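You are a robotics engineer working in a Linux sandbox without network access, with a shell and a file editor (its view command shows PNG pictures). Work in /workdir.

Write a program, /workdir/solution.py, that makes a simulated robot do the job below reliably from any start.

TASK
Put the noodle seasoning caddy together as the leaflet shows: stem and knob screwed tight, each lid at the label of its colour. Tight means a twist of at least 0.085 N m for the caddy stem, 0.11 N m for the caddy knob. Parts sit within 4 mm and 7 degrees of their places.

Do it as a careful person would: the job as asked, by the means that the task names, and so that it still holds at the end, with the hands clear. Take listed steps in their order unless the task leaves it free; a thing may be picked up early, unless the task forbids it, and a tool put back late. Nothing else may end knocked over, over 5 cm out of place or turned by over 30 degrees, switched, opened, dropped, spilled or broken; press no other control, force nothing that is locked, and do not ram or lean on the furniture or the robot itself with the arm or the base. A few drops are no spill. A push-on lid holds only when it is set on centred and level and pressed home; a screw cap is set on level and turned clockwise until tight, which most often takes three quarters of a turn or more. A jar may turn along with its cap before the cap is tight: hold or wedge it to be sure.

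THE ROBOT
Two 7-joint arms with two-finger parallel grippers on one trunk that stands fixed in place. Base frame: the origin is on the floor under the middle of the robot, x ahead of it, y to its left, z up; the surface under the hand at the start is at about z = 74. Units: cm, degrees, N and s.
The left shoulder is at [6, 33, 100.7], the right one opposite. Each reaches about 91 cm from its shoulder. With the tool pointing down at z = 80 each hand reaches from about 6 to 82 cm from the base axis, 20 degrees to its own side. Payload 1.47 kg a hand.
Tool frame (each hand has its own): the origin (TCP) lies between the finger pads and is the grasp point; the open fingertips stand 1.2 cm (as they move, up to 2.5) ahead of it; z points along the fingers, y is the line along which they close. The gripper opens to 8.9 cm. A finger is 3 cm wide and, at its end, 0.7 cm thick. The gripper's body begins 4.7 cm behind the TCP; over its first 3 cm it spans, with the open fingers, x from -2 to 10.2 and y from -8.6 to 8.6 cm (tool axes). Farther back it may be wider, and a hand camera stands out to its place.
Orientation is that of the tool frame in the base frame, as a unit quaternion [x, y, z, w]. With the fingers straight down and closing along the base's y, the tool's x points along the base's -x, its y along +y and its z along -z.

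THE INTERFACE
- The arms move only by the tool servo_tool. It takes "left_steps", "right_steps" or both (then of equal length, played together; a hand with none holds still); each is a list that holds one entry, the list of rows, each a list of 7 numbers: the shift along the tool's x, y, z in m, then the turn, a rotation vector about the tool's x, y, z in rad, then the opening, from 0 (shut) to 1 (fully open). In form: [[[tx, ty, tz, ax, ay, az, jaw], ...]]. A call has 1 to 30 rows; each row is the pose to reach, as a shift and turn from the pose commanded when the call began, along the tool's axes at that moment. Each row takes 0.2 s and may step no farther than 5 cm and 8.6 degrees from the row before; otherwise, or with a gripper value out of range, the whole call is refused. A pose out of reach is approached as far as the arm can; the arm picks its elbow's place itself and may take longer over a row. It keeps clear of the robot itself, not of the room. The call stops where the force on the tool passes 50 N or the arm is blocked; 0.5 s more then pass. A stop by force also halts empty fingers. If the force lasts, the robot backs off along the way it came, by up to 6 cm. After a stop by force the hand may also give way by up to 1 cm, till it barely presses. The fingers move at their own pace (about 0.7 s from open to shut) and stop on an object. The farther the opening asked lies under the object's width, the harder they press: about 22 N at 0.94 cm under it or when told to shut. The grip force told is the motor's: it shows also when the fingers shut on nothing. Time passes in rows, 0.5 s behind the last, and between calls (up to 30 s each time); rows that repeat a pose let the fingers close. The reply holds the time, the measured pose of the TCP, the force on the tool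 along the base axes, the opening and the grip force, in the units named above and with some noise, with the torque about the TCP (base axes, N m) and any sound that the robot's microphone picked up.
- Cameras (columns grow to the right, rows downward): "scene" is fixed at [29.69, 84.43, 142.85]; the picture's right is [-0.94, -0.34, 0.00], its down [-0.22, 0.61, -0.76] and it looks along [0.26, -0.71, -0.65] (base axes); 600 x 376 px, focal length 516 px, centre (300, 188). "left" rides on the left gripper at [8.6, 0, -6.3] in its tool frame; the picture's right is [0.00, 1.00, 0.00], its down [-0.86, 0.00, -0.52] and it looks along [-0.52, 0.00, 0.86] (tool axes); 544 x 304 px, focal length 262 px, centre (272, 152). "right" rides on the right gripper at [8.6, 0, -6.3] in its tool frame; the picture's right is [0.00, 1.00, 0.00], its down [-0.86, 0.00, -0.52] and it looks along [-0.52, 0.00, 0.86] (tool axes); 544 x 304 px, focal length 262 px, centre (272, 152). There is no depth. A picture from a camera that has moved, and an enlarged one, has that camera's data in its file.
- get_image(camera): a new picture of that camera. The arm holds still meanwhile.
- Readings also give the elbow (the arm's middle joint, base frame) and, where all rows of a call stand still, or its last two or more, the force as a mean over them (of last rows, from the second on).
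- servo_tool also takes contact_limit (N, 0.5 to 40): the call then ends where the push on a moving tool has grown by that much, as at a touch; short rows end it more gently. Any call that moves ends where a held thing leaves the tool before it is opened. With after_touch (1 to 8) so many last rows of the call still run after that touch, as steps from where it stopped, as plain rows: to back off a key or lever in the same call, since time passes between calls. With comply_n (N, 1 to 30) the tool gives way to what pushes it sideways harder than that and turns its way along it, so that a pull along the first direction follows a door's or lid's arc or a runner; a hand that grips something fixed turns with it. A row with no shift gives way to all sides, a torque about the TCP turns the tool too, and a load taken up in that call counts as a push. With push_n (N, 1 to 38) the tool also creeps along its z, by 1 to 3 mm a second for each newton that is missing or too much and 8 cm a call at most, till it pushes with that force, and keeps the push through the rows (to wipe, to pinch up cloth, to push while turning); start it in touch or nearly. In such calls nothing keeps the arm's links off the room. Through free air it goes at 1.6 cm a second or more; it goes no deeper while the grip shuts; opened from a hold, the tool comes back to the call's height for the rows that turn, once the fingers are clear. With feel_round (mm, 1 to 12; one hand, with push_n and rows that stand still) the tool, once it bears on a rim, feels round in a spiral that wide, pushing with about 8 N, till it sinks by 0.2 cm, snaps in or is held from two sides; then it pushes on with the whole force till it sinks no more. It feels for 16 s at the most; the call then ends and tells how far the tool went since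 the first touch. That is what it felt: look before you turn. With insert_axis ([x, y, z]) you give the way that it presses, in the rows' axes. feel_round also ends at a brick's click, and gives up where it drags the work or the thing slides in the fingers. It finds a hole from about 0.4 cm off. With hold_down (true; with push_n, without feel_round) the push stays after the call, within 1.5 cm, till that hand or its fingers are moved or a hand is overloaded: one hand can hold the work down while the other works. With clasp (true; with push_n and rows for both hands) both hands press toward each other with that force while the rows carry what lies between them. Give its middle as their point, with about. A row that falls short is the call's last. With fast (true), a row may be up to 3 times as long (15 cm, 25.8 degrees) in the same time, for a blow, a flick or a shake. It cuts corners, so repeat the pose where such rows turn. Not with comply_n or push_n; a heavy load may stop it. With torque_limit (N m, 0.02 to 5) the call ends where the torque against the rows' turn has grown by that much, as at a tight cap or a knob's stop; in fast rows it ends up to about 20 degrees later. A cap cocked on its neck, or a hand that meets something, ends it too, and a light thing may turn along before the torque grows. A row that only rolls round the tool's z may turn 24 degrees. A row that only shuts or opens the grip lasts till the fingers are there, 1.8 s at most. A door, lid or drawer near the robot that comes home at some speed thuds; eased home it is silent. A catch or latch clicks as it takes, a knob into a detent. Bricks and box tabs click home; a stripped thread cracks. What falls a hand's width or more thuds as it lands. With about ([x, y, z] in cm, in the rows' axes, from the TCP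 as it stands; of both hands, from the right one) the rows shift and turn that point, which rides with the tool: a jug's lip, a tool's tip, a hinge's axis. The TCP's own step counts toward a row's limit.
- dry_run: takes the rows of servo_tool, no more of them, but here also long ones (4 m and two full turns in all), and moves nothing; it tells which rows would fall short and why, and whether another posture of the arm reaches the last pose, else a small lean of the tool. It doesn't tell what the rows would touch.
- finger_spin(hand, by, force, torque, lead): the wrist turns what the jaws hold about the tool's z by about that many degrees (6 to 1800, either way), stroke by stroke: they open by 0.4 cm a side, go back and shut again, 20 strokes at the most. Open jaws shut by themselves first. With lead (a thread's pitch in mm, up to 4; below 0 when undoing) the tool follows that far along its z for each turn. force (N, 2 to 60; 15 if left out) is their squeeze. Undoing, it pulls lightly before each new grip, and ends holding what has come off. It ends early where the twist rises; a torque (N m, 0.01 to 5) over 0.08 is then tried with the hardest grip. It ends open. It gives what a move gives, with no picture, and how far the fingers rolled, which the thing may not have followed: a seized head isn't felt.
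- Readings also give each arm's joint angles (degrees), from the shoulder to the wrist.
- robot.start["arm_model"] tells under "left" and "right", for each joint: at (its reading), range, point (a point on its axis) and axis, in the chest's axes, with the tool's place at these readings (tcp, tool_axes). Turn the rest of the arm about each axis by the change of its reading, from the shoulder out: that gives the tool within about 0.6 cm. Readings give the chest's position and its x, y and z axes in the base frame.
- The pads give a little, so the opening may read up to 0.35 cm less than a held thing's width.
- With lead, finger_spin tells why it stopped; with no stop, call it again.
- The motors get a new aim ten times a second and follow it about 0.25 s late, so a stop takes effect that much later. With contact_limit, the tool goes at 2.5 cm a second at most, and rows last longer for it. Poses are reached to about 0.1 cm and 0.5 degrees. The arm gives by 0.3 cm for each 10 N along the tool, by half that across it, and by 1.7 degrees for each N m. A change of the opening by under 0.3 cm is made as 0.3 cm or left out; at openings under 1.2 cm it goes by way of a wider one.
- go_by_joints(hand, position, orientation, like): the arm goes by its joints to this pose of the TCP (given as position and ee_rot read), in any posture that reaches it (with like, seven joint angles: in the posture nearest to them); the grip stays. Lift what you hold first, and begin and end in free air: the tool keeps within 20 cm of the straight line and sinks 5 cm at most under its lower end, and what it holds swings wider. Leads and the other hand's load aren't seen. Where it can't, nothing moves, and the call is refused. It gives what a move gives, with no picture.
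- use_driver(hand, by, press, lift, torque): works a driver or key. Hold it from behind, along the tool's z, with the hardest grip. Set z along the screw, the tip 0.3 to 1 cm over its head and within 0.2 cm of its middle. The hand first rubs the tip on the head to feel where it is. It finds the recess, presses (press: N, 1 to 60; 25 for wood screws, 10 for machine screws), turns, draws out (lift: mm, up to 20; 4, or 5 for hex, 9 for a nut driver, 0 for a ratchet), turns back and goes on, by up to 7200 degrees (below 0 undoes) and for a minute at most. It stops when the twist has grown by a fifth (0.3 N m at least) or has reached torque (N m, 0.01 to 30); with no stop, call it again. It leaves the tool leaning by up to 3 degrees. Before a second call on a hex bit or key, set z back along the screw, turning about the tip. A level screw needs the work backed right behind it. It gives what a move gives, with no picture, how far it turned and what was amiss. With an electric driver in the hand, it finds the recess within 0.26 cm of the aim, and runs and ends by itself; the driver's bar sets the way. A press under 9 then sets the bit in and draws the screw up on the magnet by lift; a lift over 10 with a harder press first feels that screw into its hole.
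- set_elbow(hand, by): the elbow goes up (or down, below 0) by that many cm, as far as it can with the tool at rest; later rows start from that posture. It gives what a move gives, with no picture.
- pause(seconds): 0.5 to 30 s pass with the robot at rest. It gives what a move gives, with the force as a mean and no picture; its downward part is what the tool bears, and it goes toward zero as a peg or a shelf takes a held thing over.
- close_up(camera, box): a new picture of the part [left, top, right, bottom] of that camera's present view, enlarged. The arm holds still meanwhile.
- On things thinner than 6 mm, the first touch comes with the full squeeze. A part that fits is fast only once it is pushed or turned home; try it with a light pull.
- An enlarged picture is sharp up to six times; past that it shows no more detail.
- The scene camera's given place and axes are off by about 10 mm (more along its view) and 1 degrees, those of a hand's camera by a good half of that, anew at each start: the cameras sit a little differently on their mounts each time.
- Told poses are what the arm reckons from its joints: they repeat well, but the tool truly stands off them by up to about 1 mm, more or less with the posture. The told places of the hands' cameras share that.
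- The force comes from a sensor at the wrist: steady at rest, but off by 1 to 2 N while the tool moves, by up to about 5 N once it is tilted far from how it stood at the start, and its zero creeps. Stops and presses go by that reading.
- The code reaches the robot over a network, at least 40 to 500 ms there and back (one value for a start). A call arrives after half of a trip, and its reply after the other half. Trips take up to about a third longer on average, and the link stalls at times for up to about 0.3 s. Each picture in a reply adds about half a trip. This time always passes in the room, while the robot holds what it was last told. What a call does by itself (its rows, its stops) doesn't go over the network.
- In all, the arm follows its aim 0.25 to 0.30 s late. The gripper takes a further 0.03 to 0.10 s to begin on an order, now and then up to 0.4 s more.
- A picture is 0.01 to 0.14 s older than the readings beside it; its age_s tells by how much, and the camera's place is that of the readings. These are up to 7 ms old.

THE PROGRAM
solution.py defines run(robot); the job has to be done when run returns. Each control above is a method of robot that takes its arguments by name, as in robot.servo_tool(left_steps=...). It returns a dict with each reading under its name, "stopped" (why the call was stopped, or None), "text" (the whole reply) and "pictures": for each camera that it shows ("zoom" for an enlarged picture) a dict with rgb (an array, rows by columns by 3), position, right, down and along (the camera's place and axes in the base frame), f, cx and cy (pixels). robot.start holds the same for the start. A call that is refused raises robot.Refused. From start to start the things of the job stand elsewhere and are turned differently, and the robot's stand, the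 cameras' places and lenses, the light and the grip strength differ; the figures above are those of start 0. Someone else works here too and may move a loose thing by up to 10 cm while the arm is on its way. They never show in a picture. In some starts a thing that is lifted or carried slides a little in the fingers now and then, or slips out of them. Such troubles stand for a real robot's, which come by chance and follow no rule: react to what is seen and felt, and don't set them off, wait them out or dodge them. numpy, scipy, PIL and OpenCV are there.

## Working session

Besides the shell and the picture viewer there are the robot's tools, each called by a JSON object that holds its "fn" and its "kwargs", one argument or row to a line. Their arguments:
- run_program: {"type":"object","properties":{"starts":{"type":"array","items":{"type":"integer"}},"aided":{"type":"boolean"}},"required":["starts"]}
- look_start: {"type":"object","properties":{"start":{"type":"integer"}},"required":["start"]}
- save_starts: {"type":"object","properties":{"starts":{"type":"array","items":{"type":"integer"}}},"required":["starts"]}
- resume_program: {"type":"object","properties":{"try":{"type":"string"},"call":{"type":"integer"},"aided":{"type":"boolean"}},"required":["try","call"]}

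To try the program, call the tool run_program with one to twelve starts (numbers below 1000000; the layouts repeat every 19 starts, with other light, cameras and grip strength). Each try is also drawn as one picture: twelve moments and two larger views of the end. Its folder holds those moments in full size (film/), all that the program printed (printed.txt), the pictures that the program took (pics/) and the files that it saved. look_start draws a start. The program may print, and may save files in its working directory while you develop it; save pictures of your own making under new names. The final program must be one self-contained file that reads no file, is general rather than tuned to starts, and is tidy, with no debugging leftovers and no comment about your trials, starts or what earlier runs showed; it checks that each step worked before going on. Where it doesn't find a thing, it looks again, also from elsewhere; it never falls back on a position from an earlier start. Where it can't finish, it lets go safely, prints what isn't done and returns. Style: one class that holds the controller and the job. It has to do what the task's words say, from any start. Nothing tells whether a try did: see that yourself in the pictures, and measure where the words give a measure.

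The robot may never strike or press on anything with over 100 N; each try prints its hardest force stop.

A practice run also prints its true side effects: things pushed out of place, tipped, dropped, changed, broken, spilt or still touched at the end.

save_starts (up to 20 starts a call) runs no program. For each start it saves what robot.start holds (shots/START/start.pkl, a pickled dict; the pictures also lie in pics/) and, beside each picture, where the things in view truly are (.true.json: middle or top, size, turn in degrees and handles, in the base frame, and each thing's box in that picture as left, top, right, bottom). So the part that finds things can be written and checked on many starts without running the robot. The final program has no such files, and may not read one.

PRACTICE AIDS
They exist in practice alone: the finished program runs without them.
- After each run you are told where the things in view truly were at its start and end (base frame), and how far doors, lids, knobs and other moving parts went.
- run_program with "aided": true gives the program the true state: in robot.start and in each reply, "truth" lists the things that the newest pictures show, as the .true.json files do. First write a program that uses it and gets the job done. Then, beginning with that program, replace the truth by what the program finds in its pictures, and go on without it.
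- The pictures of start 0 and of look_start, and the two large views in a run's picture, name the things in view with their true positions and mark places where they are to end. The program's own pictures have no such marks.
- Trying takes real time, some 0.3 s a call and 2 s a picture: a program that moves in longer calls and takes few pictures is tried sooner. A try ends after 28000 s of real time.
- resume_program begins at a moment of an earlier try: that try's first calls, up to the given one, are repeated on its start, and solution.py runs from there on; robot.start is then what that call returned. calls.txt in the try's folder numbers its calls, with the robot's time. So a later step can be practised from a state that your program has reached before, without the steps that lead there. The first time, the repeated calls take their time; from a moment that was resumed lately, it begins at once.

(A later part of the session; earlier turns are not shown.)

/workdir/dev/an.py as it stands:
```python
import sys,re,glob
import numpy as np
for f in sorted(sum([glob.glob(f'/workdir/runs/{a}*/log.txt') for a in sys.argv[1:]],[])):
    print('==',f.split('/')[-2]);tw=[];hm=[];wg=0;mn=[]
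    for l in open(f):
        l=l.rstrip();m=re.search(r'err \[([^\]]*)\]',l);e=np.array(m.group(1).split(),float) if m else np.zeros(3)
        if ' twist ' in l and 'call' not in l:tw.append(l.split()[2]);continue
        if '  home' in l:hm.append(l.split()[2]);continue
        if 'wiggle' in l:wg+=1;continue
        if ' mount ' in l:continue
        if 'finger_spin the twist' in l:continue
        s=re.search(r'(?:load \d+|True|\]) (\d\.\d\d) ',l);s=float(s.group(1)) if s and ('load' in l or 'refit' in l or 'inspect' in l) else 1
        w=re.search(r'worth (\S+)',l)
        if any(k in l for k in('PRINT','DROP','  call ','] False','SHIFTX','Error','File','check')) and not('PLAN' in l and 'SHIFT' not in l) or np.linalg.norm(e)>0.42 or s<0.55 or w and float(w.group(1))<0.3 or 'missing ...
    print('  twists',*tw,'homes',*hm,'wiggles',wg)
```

{"fn": "run_program", "kwargs": {
  "starts": [77,78,79,80,81,82,83,84,85,86,87,88],
  "aided": true
}}

```text
start 77: the program ran to its end; ended at 1616 s after 699 calls; force stops 0; side effects: none; picture: runs/029_start77/film.png
truly, at the start (base frame, cm): caddy tray middle [57.3, 26.2, 75.5], turned -92.0 degrees; seasoning pot middle [56.6, 43.8, 77.4], turned -10.0 degrees; red pot lid middle [58.6, 0.5, 74.8], turned 142.0 degrees; stopper spoon middle [78.6, -2.9, 74.9], turned 20.0 degrees; seasoning pot middle [41.5, 28.3, 77.4], turned -124.0 degrees; yellow pot lid middle [41.1, 13.5, 74.8], turned -37.0 degrees; stopper spoon middle [66.4, 4.9, 74.9], turned 95.0 degrees; seasoning pot middle [47.3, 47.3, 77.4], turned 83.0 degrees; blue pot lid middle [44.7, 4.7, 74.8], turned -89.0 degrees; stopper spoon middle [77.8, -8.8, 74.9], turned 40.0 degrees; seasoning pot middle [65.0, 57.3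, 77.4], turned 112.0 degrees; green pot lid middle [56.8, 8.9, 74.8], turned -93.0 degrees; stopper spoon middle [67.7, -21.0, 74.9], turned -175.0 degrees; caddy stem middle [66.1, 13.1, 80.3], turned -103.0 degrees; caddy knob middle [72.5, 38.8, 75.7], turned -85.0 degrees; spoon block middle [69.5, -5.5, 77.9], turned -90.0 degrees
truly, at the end (base frame, cm): caddy tray middle [57.4, 26.3, 75.5], turned -95.0 degrees; seasoning pot middle [62.1, 30.2, 79.0], turned 19.0 degrees; red pot lid middle [53.6, 30.9, 82.5], turned 67.0 degrees; stopper spoon middle [53.6, 31.0, 80.8], turned -26.0 degrees; seasoning pot middle [52.8, 22.4, 79.0], turned 92.0 degrees; yellow pot lid middle [52.8, 22.5, 82.5], turned 29.0 degrees; stopper spoon middle [62.1, 30.1, 80.8], turned 51.0 degrees; seasoning pot middle [61.4, 21.7, 79.0], turned 38.0 degrees; blue pot lid middle [62.1, 30.1, 82.5], turned -13.0 degrees; stopper spoon middle [52.8, 22.5, 80.8], turned -164.0 degrees; seasoning pot middle [53.6, 31.0, 79.0], turned -84.0 degrees; green pot lid middle [61.4, 21.7, 82.5], turned -97.0 degrees; stopper spoon middle [61.4, 21.7, 80.8], turned -176.0 degrees; caddy stem middle [57.4, 26.3, 81.9], turned 13.0 degrees; caddy knob middle [57.4, 26.3, 88.9], turned 8.0 degrees
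Setback: the spoon has left the fingers
The caddy is put together.

start 78: the program ran to its end; ended at 1446 s after 689 calls; force stops 0; side effects: none; picture: runs/029_start78/film.png
truly, at the start (base frame, cm): caddy tray middle [43.4, 19.4, 75.5], turned -94.0 degrees; seasoning pot middle [39.0, 38.5, 77.4], turned -133.0 degrees; red pot lid middle [42.3, -9.5, 74.8], turned 97.0 degrees; stopper spoon middle [60.0, 15.9, 74.9], turned 1.0 degrees; seasoning pot middle [26.0, 28.9, 77.4], turned -84.0 degrees; yellow pot lid middle [27.5, -0.7, 74.8], turned 170.0 degrees; stopper spoon middle [50.8, -23.5, 74.9], turned 37.0 degrees; seasoning pot middle [47.7, 51.1, 77.4], turned 165.0 degrees; blue pot lid middle [32.4, -10.3, 74.8], turned -30.0 degrees; stopper spoon middle [59.5, -3.2, 74.9], turned 4.0 degrees; seasoning pot middle [58.7, 53.4, 77.4], turned -133.0 degrees; green pot lid middle [41.5, 0.4, 74.8], turned -13.0 degrees; stopper spoon middle [44.5, -18.6, 75.2], turned -65.0 degrees; caddy stem middle [48.4, 0.6, 80.3], turned -98.0 degrees; caddy knob middle [55.6, 37.2, 75.7], turned 167.0 degrees; spoon block middle [54.5, -10.5, 77.9], turned -90.0 degrees
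truly, at the end (base frame, cm): caddy tray middle [43.2, 19.7, 75.5], turned -100.0 degrees; seasoning pot middle [46.7, 14.8, 79.0], turned -176.0 degrees; red pot lid middle [39.8, 24.6, 82.5], turned 157.0 degrees; stopper spoon middle [46.7, 14.8, 80.8], turned -118.0 degrees; seasoning pot middle [48.3, 23.3, 79.0], turned -44.0 degrees; yellow pot lid middle [38.4, 16.2, 82.5], turned 90.0 degrees; stopper spoon middle [48.3, 23.2, 80.8], turned 156.0 degrees; seasoning pot middle [39.7, 24.6, 79.0], turned -93.0 degrees; blue pot lid middle [48.3, 23.2, 82.5], turned 55.0 degrees; stopper spoon middle [39.8, 24.5, 80.8], turned -31.0 degrees; seasoning pot middle [38.3, 16.2, 79.0], turned 68.0 degrees; green pot lid middle [46.8, 14.8, 82.5], turned -12.0 degrees; stopper spoon middle [38.4, 16.1, 80.8], turned -166.0 degrees; caddy stem middle [43.2, 19.7, 81.9], turned 28.0 degrees; caddy knob middle [43.2, 19.7, 88.9], turned -108.0 degrees
Setback: the fingers missed the blue lid
Setback: the spoon has left the fingers
Setback: the spoon has left the fingers
Setback: the spoon has left the fingers
The caddy is put together.

start 79: the program ran to its end; ended at 1684 s after 676 calls; force stops 0; side effects: none; picture: runs/029_start79/film.png
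truly, at the start (base frame, cm): caddy tray middle [48.1, 20.3, 75.5], turned -88.0 degrees; seasoning pot middle [40.9, 43.9, 77.4], turned -177.0 degrees; red pot lid middle [45.2, -5.5, 74.8], turned -81.0 degrees; stopper spoon middle [62.8, -7.7, 74.9], turned 63.0 degrees; seasoning pot middle [33.5, 58.8, 77.4], turned -7.0 degrees; yellow pot lid middle [38.5, 6.1, 74.8], turned -89.0 degrees; stopper spoon middle [43.8, -16.6, 74.9], turned 154.0 degrees; seasoning pot middle [30.7, 20.1, 77.4], turned 128.0 degrees; blue pot lid middle [34.4, -6.6, 74.8], turned 173.0 degrees; stopper spoon middle [61.7, 11.0, 74.9], turned -43.0 degrees; seasoning pot middle [53.0, 44.0, 77.4], turned 156.0 degrees; green pot lid middle [51.8, 5.8, 74.8], turned -86.0 degrees; stopper spoon middle [47.7, -9.6, 75.6], turned 14.0 degrees; caddy stem middle [59.5, 5.1, 80.3], turned -88.0 degrees; caddy knob middle [56.6, 34.8, 75.7], turned 151.0 degrees; spoon block middle [56.6, -19.1, 77.9], turned -92.0 degrees
truly, at the end (base frame, cm): caddy tray middle [47.8, 20.2, 75.5], turned -95.0 degrees; seasoning pot middle [44.0, 25.0, 79.0], turned -105.0 degrees; red pot lid middle [44.0, 25.0, 82.5], turned 0.0 degrees; stopper spoon middle [44.0, 25.0, 80.8], turned -21.0 degrees; seasoning pot middle [52.6, 24.0, 79.0], turned -12.0 degrees; yellow pot lid middle [43.2, 16.4, 82.5], turned -164.0 degrees; stopper spoon middle [52.6, 24.0, 80.8], turned -92.0 degrees; seasoning pot middle [51.7, 15.6, 79.0], turned 132.0 degrees; blue pot lid middle [52.6, 24.0, 82.5], turned -102.0 degrees; stopper spoon middle [43.2, 16.4, 80.8], turned 122.0 degrees; seasoning pot middle [43.2, 16.3, 79.0], turned 11.0 degrees; green pot lid middle [51.7, 15.6, 82.5], turned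 169.0 degrees; stopper spoon middle [51.7, 15.6, 80.8], turned -88.0 degrees; caddy stem middle [47.8, 20.2, 81.9], turned 30.0 degrees; caddy knob middle [47.8, 20.2, 88.9], turned -172.0 degrees
Setback: the spoon has left the fingers
Setback: the spoon has left the fingers
The caddy is put together.

start 80: the program ran to its end; ended at 1389 s after 537 calls; force stops 0; side effects: none; picture: runs/029_start80/film.png
truly, at the start (base frame, cm): caddy tray middle [48.7, 18.7, 75.5], turned -92.0 degrees; seasoning pot middle [44.0, 34.6, 77.4], turned 115.0 degrees; red pot lid middle [54.6, -19.6, 74.8], turned -11.0 degrees; stopper spoon middle [39.3, -19.1, 74.9], turned -101.0 degrees; seasoning pot middle [66.8, 35.1, 77.4], turned 103.0 degrees; yellow pot lid middle [43.9, -0.8, 74.8], turned -145.0 degrees; stopper spoon middle [62.5, 8.5, 74.9], turned -139.0 degrees; seasoning pot middle [56.0, 36.9, 77.4], turned 69.0 degrees; blue pot lid middle [43.7, -11.1, 74.8], turned -104.0 degrees; stopper spoon middle [69.4, 13.1, 74.9], turned -64.0 degrees; seasoning pot middle [60.2, 50.7, 77.4], turned -12.0 degrees; green pot lid middle [52.3, -10.9, 74.8], turned 21.0 degrees; stopper spoon middle [33.8, -13.0, 74.8], turned 88.0 degrees; caddy stem middle [64.1, 1.1, 80.3], turned -52.0 degrees; caddy knob middle [70.9, 23.6, 75.7], turned 69.0 degrees; spoon block middle [64.5, -15.5, 77.9], turned -90.0 degrees
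truly, at the end (base frame, cm): caddy tray middle [48.6, 18.8, 75.5], turned -96.0 degrees; seasoning pot middle [44.0, 14.8, 79.0], turned -20.0 degrees; red pot lid middle [44.9, 23.4, 82.5], turned -27.0 degrees; stopper spoon middle [44.1, 14.8, 80.8], turned -166.0 degrees; seasoning pot middle [44.9, 23.5, 79.0], turned 178.0 degrees; yellow pot lid middle [44.1, 14.8, 82.5], turned 119.0 degrees; stopper spoon middle [44.9, 23.4, 80.8], turned -13.0 degrees; seasoning pot middle [53.5, 22.6, 79.0], turned 83.0 degrees; blue pot lid middle [53.5, 22.6, 82.5], turned -39.0 degrees; stopper spoon middle [52.7, 14.0, 80.8], turned -142.0 degrees; seasoning pot middle [52.6, 14.0, 79.0], turned -57.0 degrees; green pot lid middle [52.6, 14.1, 82.5], turned 48.0 degrees; stopper spoon middle [53.5, 22.6, 80.8], turned -94.0 degrees; caddy stem middle [48.6, 18.8, 81.9], turned 72.0 degrees; caddy knob middle [48.6, 18.8, 88.9], turned -172.0 degrees
The caddy is put together.

start 81: the program ran to its end; ended at 1486 s after 603 calls; force stops 0; side effects: none; picture: runs/029_start81/film.png
truly, at the start (base frame, cm): caddy tray middle [35.6, 26.9, 75.5], turned -75.0 degrees; seasoning pot middle [38.2, 47.1, 77.4], turned 55.0 degrees; red pot lid middle [40.0, -2.3, 74.8], turned -103.0 degrees; stopper spoon middle [61.2, 3.2, 74.9], turned 176.0 degrees; seasoning pot middle [45.1, 59.7, 77.4], turned -153.0 degrees; yellow pot lid middle [27.2, 5.5, 74.8], turned 108.0 degrees; stopper spoon middle [51.8, 17.6, 74.9], turned -67.0 degrees; seasoning pot middle [67.4, 51.6, 77.4], turned -164.0 degrees; blue pot lid middle [34.0, -12.1, 74.8], turned -172.0 degrees; stopper spoon middle [59.7, -20.4, 74.9], turned 154.0 degrees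; seasoning pot middle [53.0, 25.2, 77.4], turned -179.0 degrees; green pot lid middle [45.8, 6.9, 74.8], turned -101.0 degrees; stopper spoon middle [49.8, -21.1, 74.9], turned 150.0 degrees; caddy stem middle [59.6, 19.7, 80.3], turned -102.0 degrees; caddy knob middle [54.0, 41.5, 75.7], turned -162.0 degrees; spoon block middle [54.5, -5.5, 77.9], turned -90.0 degrees
truly, at the end (base frame, cm): caddy tray middle [35.3, 27.0, 75.5], turned -84.0 degrees; seasoning pot middle [39.2, 31.7, 79.0], turned 59.0 degrees; red pot lid middle [30.7, 30.7, 82.5], turned -78.0 degrees; stopper spoon middle [39.1, 31.7, 80.8], turned -82.0 degrees; seasoning pot middle [40.0, 23.2, 79.0], turned 153.0 degrees; yellow pot lid middle [31.6, 22.2, 82.5], turned 34.0 degrees; stopper spoon middle [40.0, 23.3, 80.8], turned -94.0 degrees; seasoning pot middle [30.6, 30.8, 79.0], turned -83.0 degrees; blue pot lid middle [39.2, 31.7, 82.5], turned -66.0 degrees; stopper spoon middle [30.7, 30.7, 80.8], turned -28.0 degrees; seasoning pot middle [31.5, 22.2, 79.0], turned 77.0 degrees; green pot lid middle [40.0, 23.3, 82.5], turned -145.0 degrees; stopper spoon middle [31.5, 22.2, 80.8], turned -165.0 degrees; caddy stem middle [35.3, 27.0, 81.9], turned -3.0 degrees; caddy knob middle [35.3, 27.0, 88.9], turned -84.0 degrees
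Setback: the fingers missed the pot
The caddy is put together.

start 82: the program ran to its end; ended at 1731 s after 748 calls; force stops 0; side effects: none; picture: runs/029_start82/film.png
truly, at the start (base frame, cm): caddy tray middle [57.2, 8.3, 75.5], turned -89.0 degrees; seasoning pot middle [62.3, 29.4, 77.4], turned 156.0 degrees; red pot lid middle [58.9, -21.4, 74.8], turned -99.0 degrees; stopper spoon middle [73.0, 10.8, 74.9], turned -16.0 degrees; seasoning pot middle [58.5, 48.5, 77.4], turned 54.0 degrees; yellow pot lid middle [42.1, -5.4, 74.8], turned 76.0 degrees; stopper spoon middle [77.9, -24.4, 74.9], turned 131.0 degrees; seasoning pot middle [71.2, 27.0, 77.4], turned 0.0 degrees; blue pot lid middle [44.3, -17.0, 74.8], turned 44.0 degrees; stopper spoon middle [68.6, -32.9, 74.9], turned 64.0 degrees; seasoning pot middle [45.5, 24.1, 77.4], turned -22.0 degrees; green pot lid middle [60.6, -7.8, 74.8], turned -113.0 degrees; stopper spoon middle [65.3, -13.8, 74.9], turned -2.0 degrees; caddy stem middle [69.6, -4.3, 80.3], turned -93.0 degrees; caddy knob middle [71.9, 37.0, 75.7], turned -140.0 degrees; spoon block middle [69.5, -20.5, 77.9], turned -90.0 degrees
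truly, at the end (base frame, cm): caddy tray middle [56.9, 8.7, 75.5], turned -92.0 degrees; seasoning pot middle [61.4, 12.8, 79.0], turned -165.0 degrees; red pot lid middle [52.9, 13.2, 82.5], turned 21.0 degrees; stopper spoon middle [61.3, 4.2, 80.8], turned -145.0 degrees; seasoning pot middle [52.8, 13.2, 79.0], turned -151.0 degrees; yellow pot lid middle [52.6, 4.6, 82.5], turned -6.0 degrees; stopper spoon middle [61.4, 12.8, 80.8], turned -46.0 degrees; seasoning pot middle [52.5, 4.5, 79.0], turned -52.0 degrees; blue pot lid middle [61.4, 12.8, 82.5], turned 146.0 degrees; stopper spoon middle [52.6, 4.6, 80.8], turned -148.0 degrees; seasoning pot middle [61.2, 4.3, 79.0], turned -34.0 degrees; green pot lid middle [61.3, 4.3, 82.5], turned -144.0 degrees; stopper spoon middle [52.9, 13.2, 80.8], turned -5.0 degrees; caddy stem middle [56.9, 8.7, 81.9], turned 34.0 degrees; caddy knob middle [56.9, 8.7, 88.9], turned -86.0 degrees
Setback: the pot has left the fingers
The caddy is put together.

start 83: the program ran to its end; ended at 1476 s after 649 calls; force stops 0; side effects: none; picture: runs/029_start83/film.png
truly, at the start (base frame, cm): caddy tray middle [48.0, 10.0, 75.5], turned -90.0 degrees; seasoning pot middle [31.9, 5.8, 77.4], turned -134.0 degrees; red pot lid middle [44.0, -12.7, 74.8], turned -92.0 degrees; stopper spoon middle [64.4, 17.0, 74.9], turned 32.0 degrees; seasoning pot middle [32.8, 22.3, 77.4], turned 38.0 degrees; yellow pot lid middle [31.6, -9.1, 74.8], turned -84.0 degrees; stopper spoon middle [28.0, -16.4, 74.9], turned -157.0 degrees; seasoning pot middle [46.0, 28.3, 77.4], turned -136.0 degrees; blue pot lid middle [40.1, -23.1, 74.8], turned -105.0 degrees; stopper spoon middle [62.5, 2.4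, 74.9], turned -54.0 degrees; seasoning pot middle [47.0, 39.5, 77.4], turned -78.0 degrees; green pot lid middle [49.0, -5.0, 74.8], turned -90.0 degrees; stopper spoon middle [50.0, -7.2, 75.8], turned 13.0 degrees; caddy stem middle [56.6, -7.2, 80.3], turned -115.0 degrees; caddy knob middle [61.0, 37.6, 75.7], turned -154.0 degrees; spoon block middle [59.5, -20.5, 77.9], turned -90.0 degrees
truly, at the end (base frame, cm): caddy tray middle [47.6, 10.4, 75.5], turned -97.0 degrees; seasoning pot middle [43.8, 15.2, 79.0], turned -75.0 degrees; red pot lid middle [43.9, 15.1, 82.5], turned -5.0 degrees; stopper spoon middle [43.9, 15.0, 80.8], turned 79.0 degrees; seasoning pot middle [52.3, 14.1, 79.0], turned 91.0 degrees; yellow pot lid middle [42.7, 6.7, 82.5], turned -122.0 degrees; stopper spoon middle [52.4, 14.0, 80.8], turned -139.0 degrees; seasoning pot middle [42.7, 6.6, 79.0], turned 98.0 degrees; blue pot lid middle [52.3, 14.0, 82.5], turned -165.0 degrees; stopper spoon middle [42.7, 6.7, 80.8], turned -126.0 degrees; seasoning pot middle [51.4, 5.6, 79.0], turned -125.0 degrees; green pot lid middle [51.4, 5.5, 82.5], turned -66.0 degrees; caddy stem middle [47.6, 10.4, 81.9], turned 3.0 degrees; caddy knob middle [47.6, 10.4, 88.9], turned -75.0 degrees
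Setback: the blue lid has left the fingers
The caddy is put together.

start 84: the program ran to its end; ended at 1460 s after 606 calls; force stops 0; side effects: none; picture: runs/029_start84/film.png
truly, at the start (base frame, cm): caddy tray middle [52.2, 18.5, 75.5], turned 81.0 degrees; seasoning pot middle [45.8, 59.7, 77.4], turned 32.0 degrees; red pot lid middle [49.1, -16.5, 74.8], turned -69.0 degrees; stopper spoon middle [29.1, 11.3, 75.2], turned -146.0 degrees; seasoning pot middle [47.7, 39.9, 77.4], turned -113.0 degrees; yellow pot lid middle [33.1, 5.3, 74.8], turned -123.0 degrees; stopper spoon middle [65.8, -5.7, 74.9], turned -173.0 degrees; seasoning pot middle [63.6, 49.7, 77.4], turned 86.0 degrees; blue pot lid middle [46.9, -7.3, 74.8], turned -114.0 degrees; stopper spoon middle [59.3, 9.1, 75.9], turned 158.0 degrees; seasoning pot middle [38.0, 36.0, 77.4], turned -91.0 degrees; green pot lid middle [50.0, 2.6, 74.8], turned -108.0 degrees; stopper spoon middle [49.4, -22.9, 74.9], turned 89.0 degrees; caddy stem middle [68.7, 12.2, 80.3], turned -54.0 degrees; caddy knob middle [62.9, 32.9, 75.7], turned 171.0 degrees; spoon block middle [59.5, -10.5, 77.9], turned -90.0 degrees
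truly, at the end (base frame, cm): caddy tray middle [52.0, 18.3, 75.5], turned 78.0 degrees; seasoning pot middle [47.0, 14.9, 79.0], turned -140.0 degrees; red pot lid middle [55.5, 13.2, 82.5], turned -70.0 degrees; stopper spoon middle [47.0, 14.9, 80.8], turned 178.0 degrees; seasoning pot middle [55.4, 13.2, 79.0], turned -155.0 degrees; yellow pot lid middle [57.2, 21.6, 82.5], turned -74.0 degrees; stopper spoon middle [48.9, 23.3, 80.8], turned -19.0 degrees; seasoning pot middle [48.8, 23.4, 79.0], turned -136.0 degrees; blue pot lid middle [47.0, 14.9, 82.5], turned 164.0 degrees; stopper spoon middle [55.5, 13.2, 80.8], turned -46.0 degrees; seasoning pot middle [57.2, 21.7, 79.0], turned -73.0 degrees; green pot lid middle [48.8, 23.3, 82.5], turned 11.0 degrees; stopper spoon middle [57.1, 21.6, 80.8], turned -62.0 degrees; caddy stem middle [52.0, 18.3, 81.9], turned 54.0 degrees; caddy knob middle [52.0, 18.3, 88.9], turned -103.0 degrees
The caddy is put together.

start 85: the program ran to its end; ended at 1326 s after 568 calls; force stops 0; side effects: none; picture: runs/029_start85/film.png
truly, at the start (base frame, cm): caddy tray middle [52.9, 17.1, 75.5], turned 63.0 degrees; seasoning pot middle [52.9, 42.3, 77.4], turned 59.0 degrees; red pot lid middle [50.9, -12.5, 74.8], turned -85.0 degrees; stopper spoon middle [44.6, -24.0, 74.9], turned 141.0 degrees; seasoning pot middle [38.4, 54.7, 77.4], turned -6.0 degrees; yellow pot lid middle [31.6, 1.4, 74.8], turned 48.0 degrees; stopper spoon middle [53.5, -21.7, 74.9], turned -177.0 degrees; seasoning pot middle [32.2, 19.2, 77.4], turned 115.0 degrees; blue pot lid middle [35.5, -18.9, 74.8], turned 166.0 degrees; stopper spoon middle [40.6, -7.6, 74.9], turned -49.0 degrees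; seasoning pot middle [38.5, 36.6, 77.4], turned 123.0 degrees; green pot lid middle [49.6, -1.6, 74.8], turned -95.0 degrees; stopper spoon middle [66.3, -9.0, 74.9], turned -8.0 degrees; caddy stem middle [58.0, -4.4, 80.3], turned -125.0 degrees; caddy knob middle [57.9, 33.8, 75.7], turned 64.0 degrees; spoon block middle [61.9, -19.3, 77.9], turned -82.0 degrees
truly, at the end (base frame, cm): caddy tray middle [52.5, 16.9, 75.5], turned 61.0 degrees; seasoning pot middle [58.3, 18.6, 79.0], turned 41.0 degrees; red pot lid middle [54.3, 11.2, 82.5], turned 75.0 degrees; stopper spoon middle [58.4, 18.6, 80.8], turned -47.0 degrees; seasoning pot middle [46.7, 15.3, 79.0], turned 167.0 degrees; yellow pot lid middle [58.4, 18.5, 82.5], turned 109.0 degrees; stopper spoon middle [50.9, 22.7, 80.8], turned -60.0 degrees; seasoning pot middle [54.3, 11.1, 79.0], turned 76.0 degrees; blue pot lid middle [46.8, 15.4, 82.5], turned -33.0 degrees; stopper spoon middle [54.3, 11.2, 80.8], turned 175.0 degrees; seasoning pot middle [50.9, 22.8, 79.0], turned -147.0 degrees; green pot lid middle [50.9, 22.8, 82.5], turned 25.0 degrees; stopper spoon middle [46.8, 15.4, 80.8], turned 171.0 degrees; caddy stem middle [52.5, 16.9, 81.9], turned 5.0 degrees; caddy knob middle [52.5, 16.9, 88.9], turned 159.0 degrees
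The caddy is put together.

start 86: the program ran to its end; ended at 1376 s after 601 calls; force stops 0; side effects: none; picture: runs/029_start86/film.png
truly, at the start (base frame, cm): caddy tray middle [45.1, 25.2, 75.5], turned -89.0 degrees; seasoning pot middle [31.1, 48.7, 77.4], turned -11.0 degrees; red pot lid middle [41.8, -2.8, 74.8], turned -155.0 degrees; stopper spoon middle [25.9, 11.8, 74.9], turned 166.0 degrees; seasoning pot middle [55.6, 50.3, 77.4], turned 129.0 degrees; yellow pot lid middle [32.3, -0.6, 74.8], turned -51.0 degrees; stopper spoon middle [60.1, -10.5, 74.9], turned -5.0 degrees; seasoning pot middle [40.2, 42.7, 77.4], turned 24.0 degrees; blue pot lid middle [37.5, -11.9, 74.8], turned 53.0 degrees; stopper spoon middle [46.1, -15.5, 74.9], turned 154.0 degrees; seasoning pot middle [28.1, 28.1, 77.4], turned 28.0 degrees; green pot lid middle [43.5, 7.2, 74.8], turned 59.0 degrees; stopper spoon middle [24.1, -3.7, 74.9], turned 137.0 degrees; caddy stem middle [56.7, 8.4, 80.3], turned -92.0 degrees; caddy knob middle [55.3, 42.1, 75.7], turned 158.0 degrees; spoon block middle [52.4, -12.1, 77.9], turned -99.0 degrees
truly, at the end (base frame, cm): caddy tray middle [45.2, 25.4, 75.5], turned -91.0 degrees; seasoning pot middle [40.9, 21.2, 79.0], turned -172.0 degrees; red pot lid middle [41.1, 29.7, 82.5], turned 103.0 degrees; stopper spoon middle [49.6, 29.6, 80.8], turned -106.0 degrees; seasoning pot middle [49.5, 21.0, 79.0], turned 87.0 degrees; yellow pot lid middle [41.0, 21.2, 82.5], turned -162.0 degrees; stopper spoon middle [41.0, 21.2, 80.8], turned -143.0 degrees; seasoning pot middle [41.1, 29.8, 79.0], turned 123.0 degrees; blue pot lid middle [49.7, 29.6, 82.5], turned 140.0 degrees; stopper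 spoon middle [41.1, 29.8, 80.8], turned -13.0 degrees; seasoning pot middle [49.7, 29.6, 79.0], turned 77.0 degrees; green pot lid middle [49.5, 21.1, 82.5], turned -32.0 degrees; stopper spoon middle [49.5, 21.1, 80.8], turned -111.0 degrees; caddy stem middle [45.2, 25.4, 81.9], turned 37.0 degrees; caddy knob middle [45.2, 25.4, 88.9], turned -166.0 degrees
The caddy is put together.

start 87: the program ran to its end; ended at 1910 s after 876 calls; force stops 0; side effects: none; picture: runs/029_start87/film.png
truly, at the start (base frame, cm): caddy tray middle [54.2, 28.1, 75.5], turned -3.0 degrees; seasoning pot middle [67.1, 44.8, 77.4], turned -118.0 degrees; red pot lid middle [59.1, -9.1, 74.8], turned 59.0 degrees; stopper spoon middle [77.1, 1.2, 74.9], turned -3.0 degrees; seasoning pot middle [54.8, 45.8, 77.4], turned -43.0 degrees; yellow pot lid middle [47.8, 11.2, 74.8], turned -113.0 degrees; stopper spoon middle [62.7, -9.3, 75.2], turned 168.0 degrees; seasoning pot middle [69.3, 54.1, 77.4], turned -52.0 degrees; blue pot lid middle [47.3, -9.7, 74.8], turned -102.0 degrees; stopper spoon middle [67.0, 10.8, 74.9], turned 134.0 degrees; seasoning pot middle [44.2, 47.4, 77.4], turned 170.0 degrees; green pot lid middle [57.6, 6.4, 74.8], turned -129.0 degrees; stopper spoon middle [73.7, 15.9, 75.2], turned -16.0 degrees; caddy stem middle [65.0, 2.5, 80.3], turned -107.0 degrees; caddy knob middle [70.6, 30.9, 75.7], turned 32.0 degrees; spoon block middle [72.5, -14.5, 77.9], turned -91.0 degrees
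truly, at the end (base frame, cm): caddy tray middle [54.1, 28.1, 75.5], turned -6.0 degrees; seasoning pot middle [57.9, 23.3, 79.0], turned -114.0 degrees; red pot lid middle [49.3, 24.5, 82.5], turned -60.0 degrees; stopper spoon middle [49.3, 24.5, 80.8], turned -58.0 degrees; seasoning pot middle [58.9, 31.9, 79.0], turned -79.0 degrees; yellow pot lid middle [57.9, 23.3, 82.5], turned -124.0 degrees; stopper spoon middle [57.9, 23.3, 80.8], turned 88.0 degrees; seasoning pot middle [50.3, 32.8, 79.0], turned -27.0 degrees; blue pot lid middle [50.3, 32.8, 82.5], turned 71.0 degrees; stopper spoon middle [50.4, 32.8, 80.8], turned -34.0 degrees; seasoning pot middle [49.4, 24.4, 79.0], turned 74.0 degrees; green pot lid middle [59.0, 31.9, 82.5], turned -77.0 degrees; stopper spoon middle [59.0, 31.8, 80.8], turned 165.0 degrees; caddy stem middle [54.1, 28.1, 81.9], turned 26.0 degrees; caddy knob middle [54.1, 28.1, 88.9], turned 135.0 degrees
Setback: the pot has left the fingers
Setback: the pot has left the fingers
Setback: the pot has left the fingers
Setback: the fingers missed the blue lid
Setback: the spoon has left the fingers
The caddy is put together.

start 88: the program ran to its end; ended at 2217 s after 869 calls; force stops 0; side effects: none; picture: runs/029_start88/film.png
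truly, at the start (base frame, cm): caddy tray middle [56.6, 26.2, 75.5], turned -93.0 degrees; seasoning pot middle [57.1, 42.4, 77.4], turned 75.0 degrees; red pot lid middle [59.9, 0.1, 74.8], turned 100.0 degrees; stopper spoon middle [63.9, 6.5, 75.2], turned -175.0 degrees; seasoning pot middle [71.1, 50.7, 77.4], turned -35.0 degrees; yellow pot lid middle [44.4, 7.9, 74.8], turned -99.0 degrees; stopper spoon middle [67.5, -12.8, 74.9], turned -165.0 degrees; seasoning pot middle [41.1, 25.3, 77.4], turned 160.0 degrees; blue pot lid middle [46.3, -3.7, 74.8], turned 177.0 degrees; stopper spoon middle [54.4, -9.4, 74.9], turned 144.0 degrees; seasoning pot middle [56.3, 56.1, 77.4], turned 84.0 degrees; green pot lid middle [55.5, 10.6, 74.8], turned -152.0 degrees; stopper spoon middle [72.6, 6.3, 75.2], turned -95.0 degrees; caddy stem middle [74.8, 10.2, 80.3], turned -116.0 degrees; caddy knob middle [73.9, 31.6, 75.7], turned 65.0 degrees; spoon block middle [73.2, -7.9, 77.9], turned -92.0 degrees
truly, at the end (base frame, cm): caddy tray middle [56.4, 26.3, 75.5], turned -97.0 degrees; seasoning pot middle [60.2, 21.6, 79.0], turned 38.0 degrees; red pot lid middle [52.7, 31.0, 82.5], turned 33.0 degrees; stopper spoon middle [61.2, 30.1, 80.8], turned -178.0 degrees; seasoning pot middle [51.7, 22.5, 79.0], turned 88.0 degrees; yellow pot lid middle [51.7, 22.5, 82.5], turned 175.0 degrees; stopper spoon middle [52.7, 31.0, 80.8], turned 10.0 degrees; seasoning pot middle [61.2, 30.0, 79.0], turned -127.0 degrees; blue pot lid middle [61.2, 30.1, 82.5], turned -90.0 degrees; stopper spoon middle [51.8, 22.5, 80.8], turned 117.0 degrees; seasoning pot middle [52.7, 31.1, 79.0], turned 91.0 degrees; green pot lid middle [60.2, 21.6, 82.5], turned -162.0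 degrees; stopper spoon middle [60.2, 21.6, 80.8], turned -124.0 degrees; caddy stem middle [56.4, 26.3, 81.9], turned 9.0 degrees; caddy knob middle [56.4, 26.3, 88.9], turned 154.0 degrees
Setback: the pot has left the fingers
Setback: the pot has been moved
Setback: the spoon has left the fingers
Setback: the spoon has left the fingers
Setback: the spoon has left the fingers
Setback: the spoon has left the fingers
The caddy is put together.
```

```bash
cd /workdir && ls && python dev/an.py 029 2>&1 | tail -80
```

```text
dev
lay.py
mk.sh
mont.py
pics
runs
shots
solution.py
src
src_bak_0240
src_bak_0450
start0
v
  [1684] PRINT The caddy is put together.
  twists 0.17 0.17 homes -0.1 -0.14 -0.14 -0.1 wiggles 1
== 029_start80
  [1388] PRINT The caddy is put together.
  twists 0.15 0.18 homes -0.19 -0.17 -0.12 -0.18 wiggles 0
== 029_start81
  [611] PRINT Setback: the fingers missed the pot
  [677] PRINT feels_open True
  [1486] PRINT The caddy is put together.
  twists 0.13 0.17 homes -0.15 -0.12 -0.15 -0.15 wiggles 1
== 029_start82
  [685] DROP pot after 3.8s from [58.81 48.64 74. ] at [58.82 48.59 84.83] open 0.0 stopped in row 14 (left hand): the held thing left the tool; the commanded pose is now t
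  [685] PRINT Setback: the pot has left the fingers
  [897] PRINT feels_open False
  [906] refit pot [70] True 0.51 [66.02 38.31 80.8 ] err [ 0.02 -0.89 -0. ]
  [924] load 71 0.52 d [0.21 0.19 0.32] tilt 0.0 w 5.36 err [ 0.27 -1.63 -0.99]
  [1008] PRINT feels_open True
  [1342] load 106 1.00 d [-0.12 0.01 -0.16] tilt 5.1 w 2.48 err [-0.1 0.04 0.47]
  [1564] PLAN spoon lyin [ 65.28 -16.17] left SHIFT [63. 30.] worth 0.18 w 2.8 open 4.6 z 77.3 yaw -179 lean [25. -1.] call 668
  [1730] PRINT The caddy is put together.
  twists 0.14 0.17 homes -0.17 -0.17 -0.17 -0.19 wiggles 0
== 029_start83
  [775] load 59 0.62 d [-0.26 -0.03 0.14] tilt 0.0 w 5.28 err [ 0.35 -0.32 0.6 ]
  [1022] DROP blue after 5.8s from [ 40.27 -23.17 74. ] at [ 40.26 -23.15 93.52] open 3.19 stopped in row 25 (right hand): the held thing left the tool; the commanded pose 
  [1022] PRINT Setback: the blue lid has left the fingers
  [1347] load 110 0.89 d [-0.31 -0.06 0.01] tilt 20.5 w 2.47 err [-0.05 -0.25 0.82]
  [1476] PRINT The caddy is put together.
  twists 0.13 0.17 homes -0.11 -0.13 -0.12 -0.13 wiggles 2
== 029_start84
  [699] load 51 0.53 d [-0.2 0.03 0.13] tilt 0.0 w 5.28 err [ 0. -0.05 -0.02]
  [1460] PRINT The caddy is put together.
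  twists 0.15 0.32 homes -0.18 -0.17 -0.19 -0.13 wiggles 1
== 029_start85
  [925] load 70 0.76 d [ 0.25 0.03 -0.39] tilt 0.0 w 5.32 err [-0.39 -0.02 0.32]
  [1326] PRINT The caddy is put together.
  twists 0.13 0.17 homes -0.12 -0.11 -0.1 -0.23 wiggles 0
== 029_start86
  [630] refit pot [45] True 0.53 [28.29 28.06 74. ] err [ 0.19 -0.04 0. ]
  [1202] PLAN spoon lyin [ 47.03 -13.28] right SHIFT [39. -6.] worth 0.20 w 2.8 open 4.6 z 76.9 yaw 161 lean [ 31. -15.] call 507
  [1246] load 96 0.48 d [ 0.02 -0.17 0.04] tilt 0.9 w 2.04 err [-0.16 0.2 0.12]
  [1376] PRINT The caddy is put together.
  twists 0.13 0.25 homes -0.18 -0.18 -0.13 -0.13 wiggles 1
== 029_start87
  [646] DROP pot after 5.6s from [44.41 47.51 74. ] at [44.48 47.54 92.79] open 0.03 stopped in row 24 (left hand): the held thing left the tool; the commanded pose is now 
  [646] PRINT Setback: the pot has left the fingers
  [794] refit pot [66] True 0.52 [43.24 62.72 76.7 ] err [ 0.11 -0.09 0. ]
  [806] DROP pot after 3.7s from [43.24 62.72 76.7 ] at [48.72 58.26 78.46] open 0.0 stopped in row 6 (left hand): the held thing left the tool; the commanded pose is now t
  [806] PRINT Setback: the pot has left the fingers
  [860] refit pot [78] True 0.52 [48.93 59.88 76.7 ] err [-0.05 0.06 0. ]
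  [914] PRINT feels_open False
  [965] refit pot [88] True 0.56 [62.58 45.77 76.7 ] err [-0.56 0.69 0.11]
  [982] load 89 0.53 d [-0.65 0.06 0.76] tilt 0.0 w 5.3 err [-0.11 -0.12 -0.11]
  [1013] PRINT feels_open True
  [1077] DROP pot after 6.2s from [71.99 39.38 74. ] at [72. 39.35 93.28] open 0.0 stopped in row 25 (left hand): the held thing left the tool; the commanded pose is now th
  [1077] PRINT Setback: the pot has left the fingers
  [1136] PRINT feels_open True
  [1271] PRINT Setback: the fingers missed the blue lid
  [1685] load 162 0.68 d [-0.22 0.02 -0.04] tilt 4.1 w 2.45 err [-0.24 -0.43 -0.36]
  [1742] DROP spoon after 7.6s from [65.92 0.43 75.31] at [63.11 4.61 90.66] open 0.0 stopped in row 6 (left hand): the held thing left the tool; the commanded pose is now 
  [1742] PRINT Setback: the spoon has left the fingers
  [1852] load 181 0.69 d [-0. 0.05 0.01] tilt 0.5 w 2.48 err [-0.01 -0.44 0.04]
  [1910] PRINT The caddy is put together.
  twists 0.14 0.26 homes -0.16 -0.13 -0.19 -0.14 wiggles 0
== 029_start88
  [753] DROP pot after 8.2s from [56.52 56.11 74. ] at [58.95 42.17 93.56] open 0.0 stopped in row 5 (left hand): the held thing left the tool; the commanded pose is now th
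  [753] PRINT Setback: the pot has left the fingers
  [809] inspect pot 61 lying [58.13 29.65 76.7 ] axis [0.17 0.99 0. ] 0.48 err [ 1.1 -0.8 -2.1]
  [874] PRINT Setback: the pot has been moved
  [990] PRINT feels_open True
  [1358] DROP spoon after 9.2s from [55.74 -7.38 75.24] at [59.11 15.5 92.33] open 0.0 stopped in row 16 (left hand): the held thing left the tool; the commanded pose is no
  [1358] PRINT Setback: the spoon has left the fingers
  [1601] DROP spoon after 8.5s from [57.05 0.05 75.25] at [57.98 6.28 94.86] open 0.0 stopped in row 7 (left hand): the held thing left the tool; the commanded pose is now 
  [1601] PRINT Setback: the spoon has left the fingers
  [1715] load 144 0.70 d [-0.21 0.01 0.12] tilt 8.8 w 2.43 err [-0.3 -0.15 -0.44]
  [1777] DROP spoon after 4.2s from [63.1 6.04 75.26] at [63.22 6.02 87.56] open 0.0 stopped in row 16 (left hand): the held thing left the tool; the commanded pose is now 
  [1777] PRINT Setback: the spoon has left the fingers
  [2049] DROP spoon after 12.5s from [ 66.58 -10.51 75.24] at [53.94 -0.03 80.7 ] open 0.0 stopped in row 7 (left hand): the held thing left the tool; the commanded pose is
  [2049] PRINT Setback: the spoon has left the fingers
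  [2217] PRINT The caddy is put together.
  twists 0.14 0.17 homes -0.18 -0.21 -0.2 -0.2 wiggles 0
```

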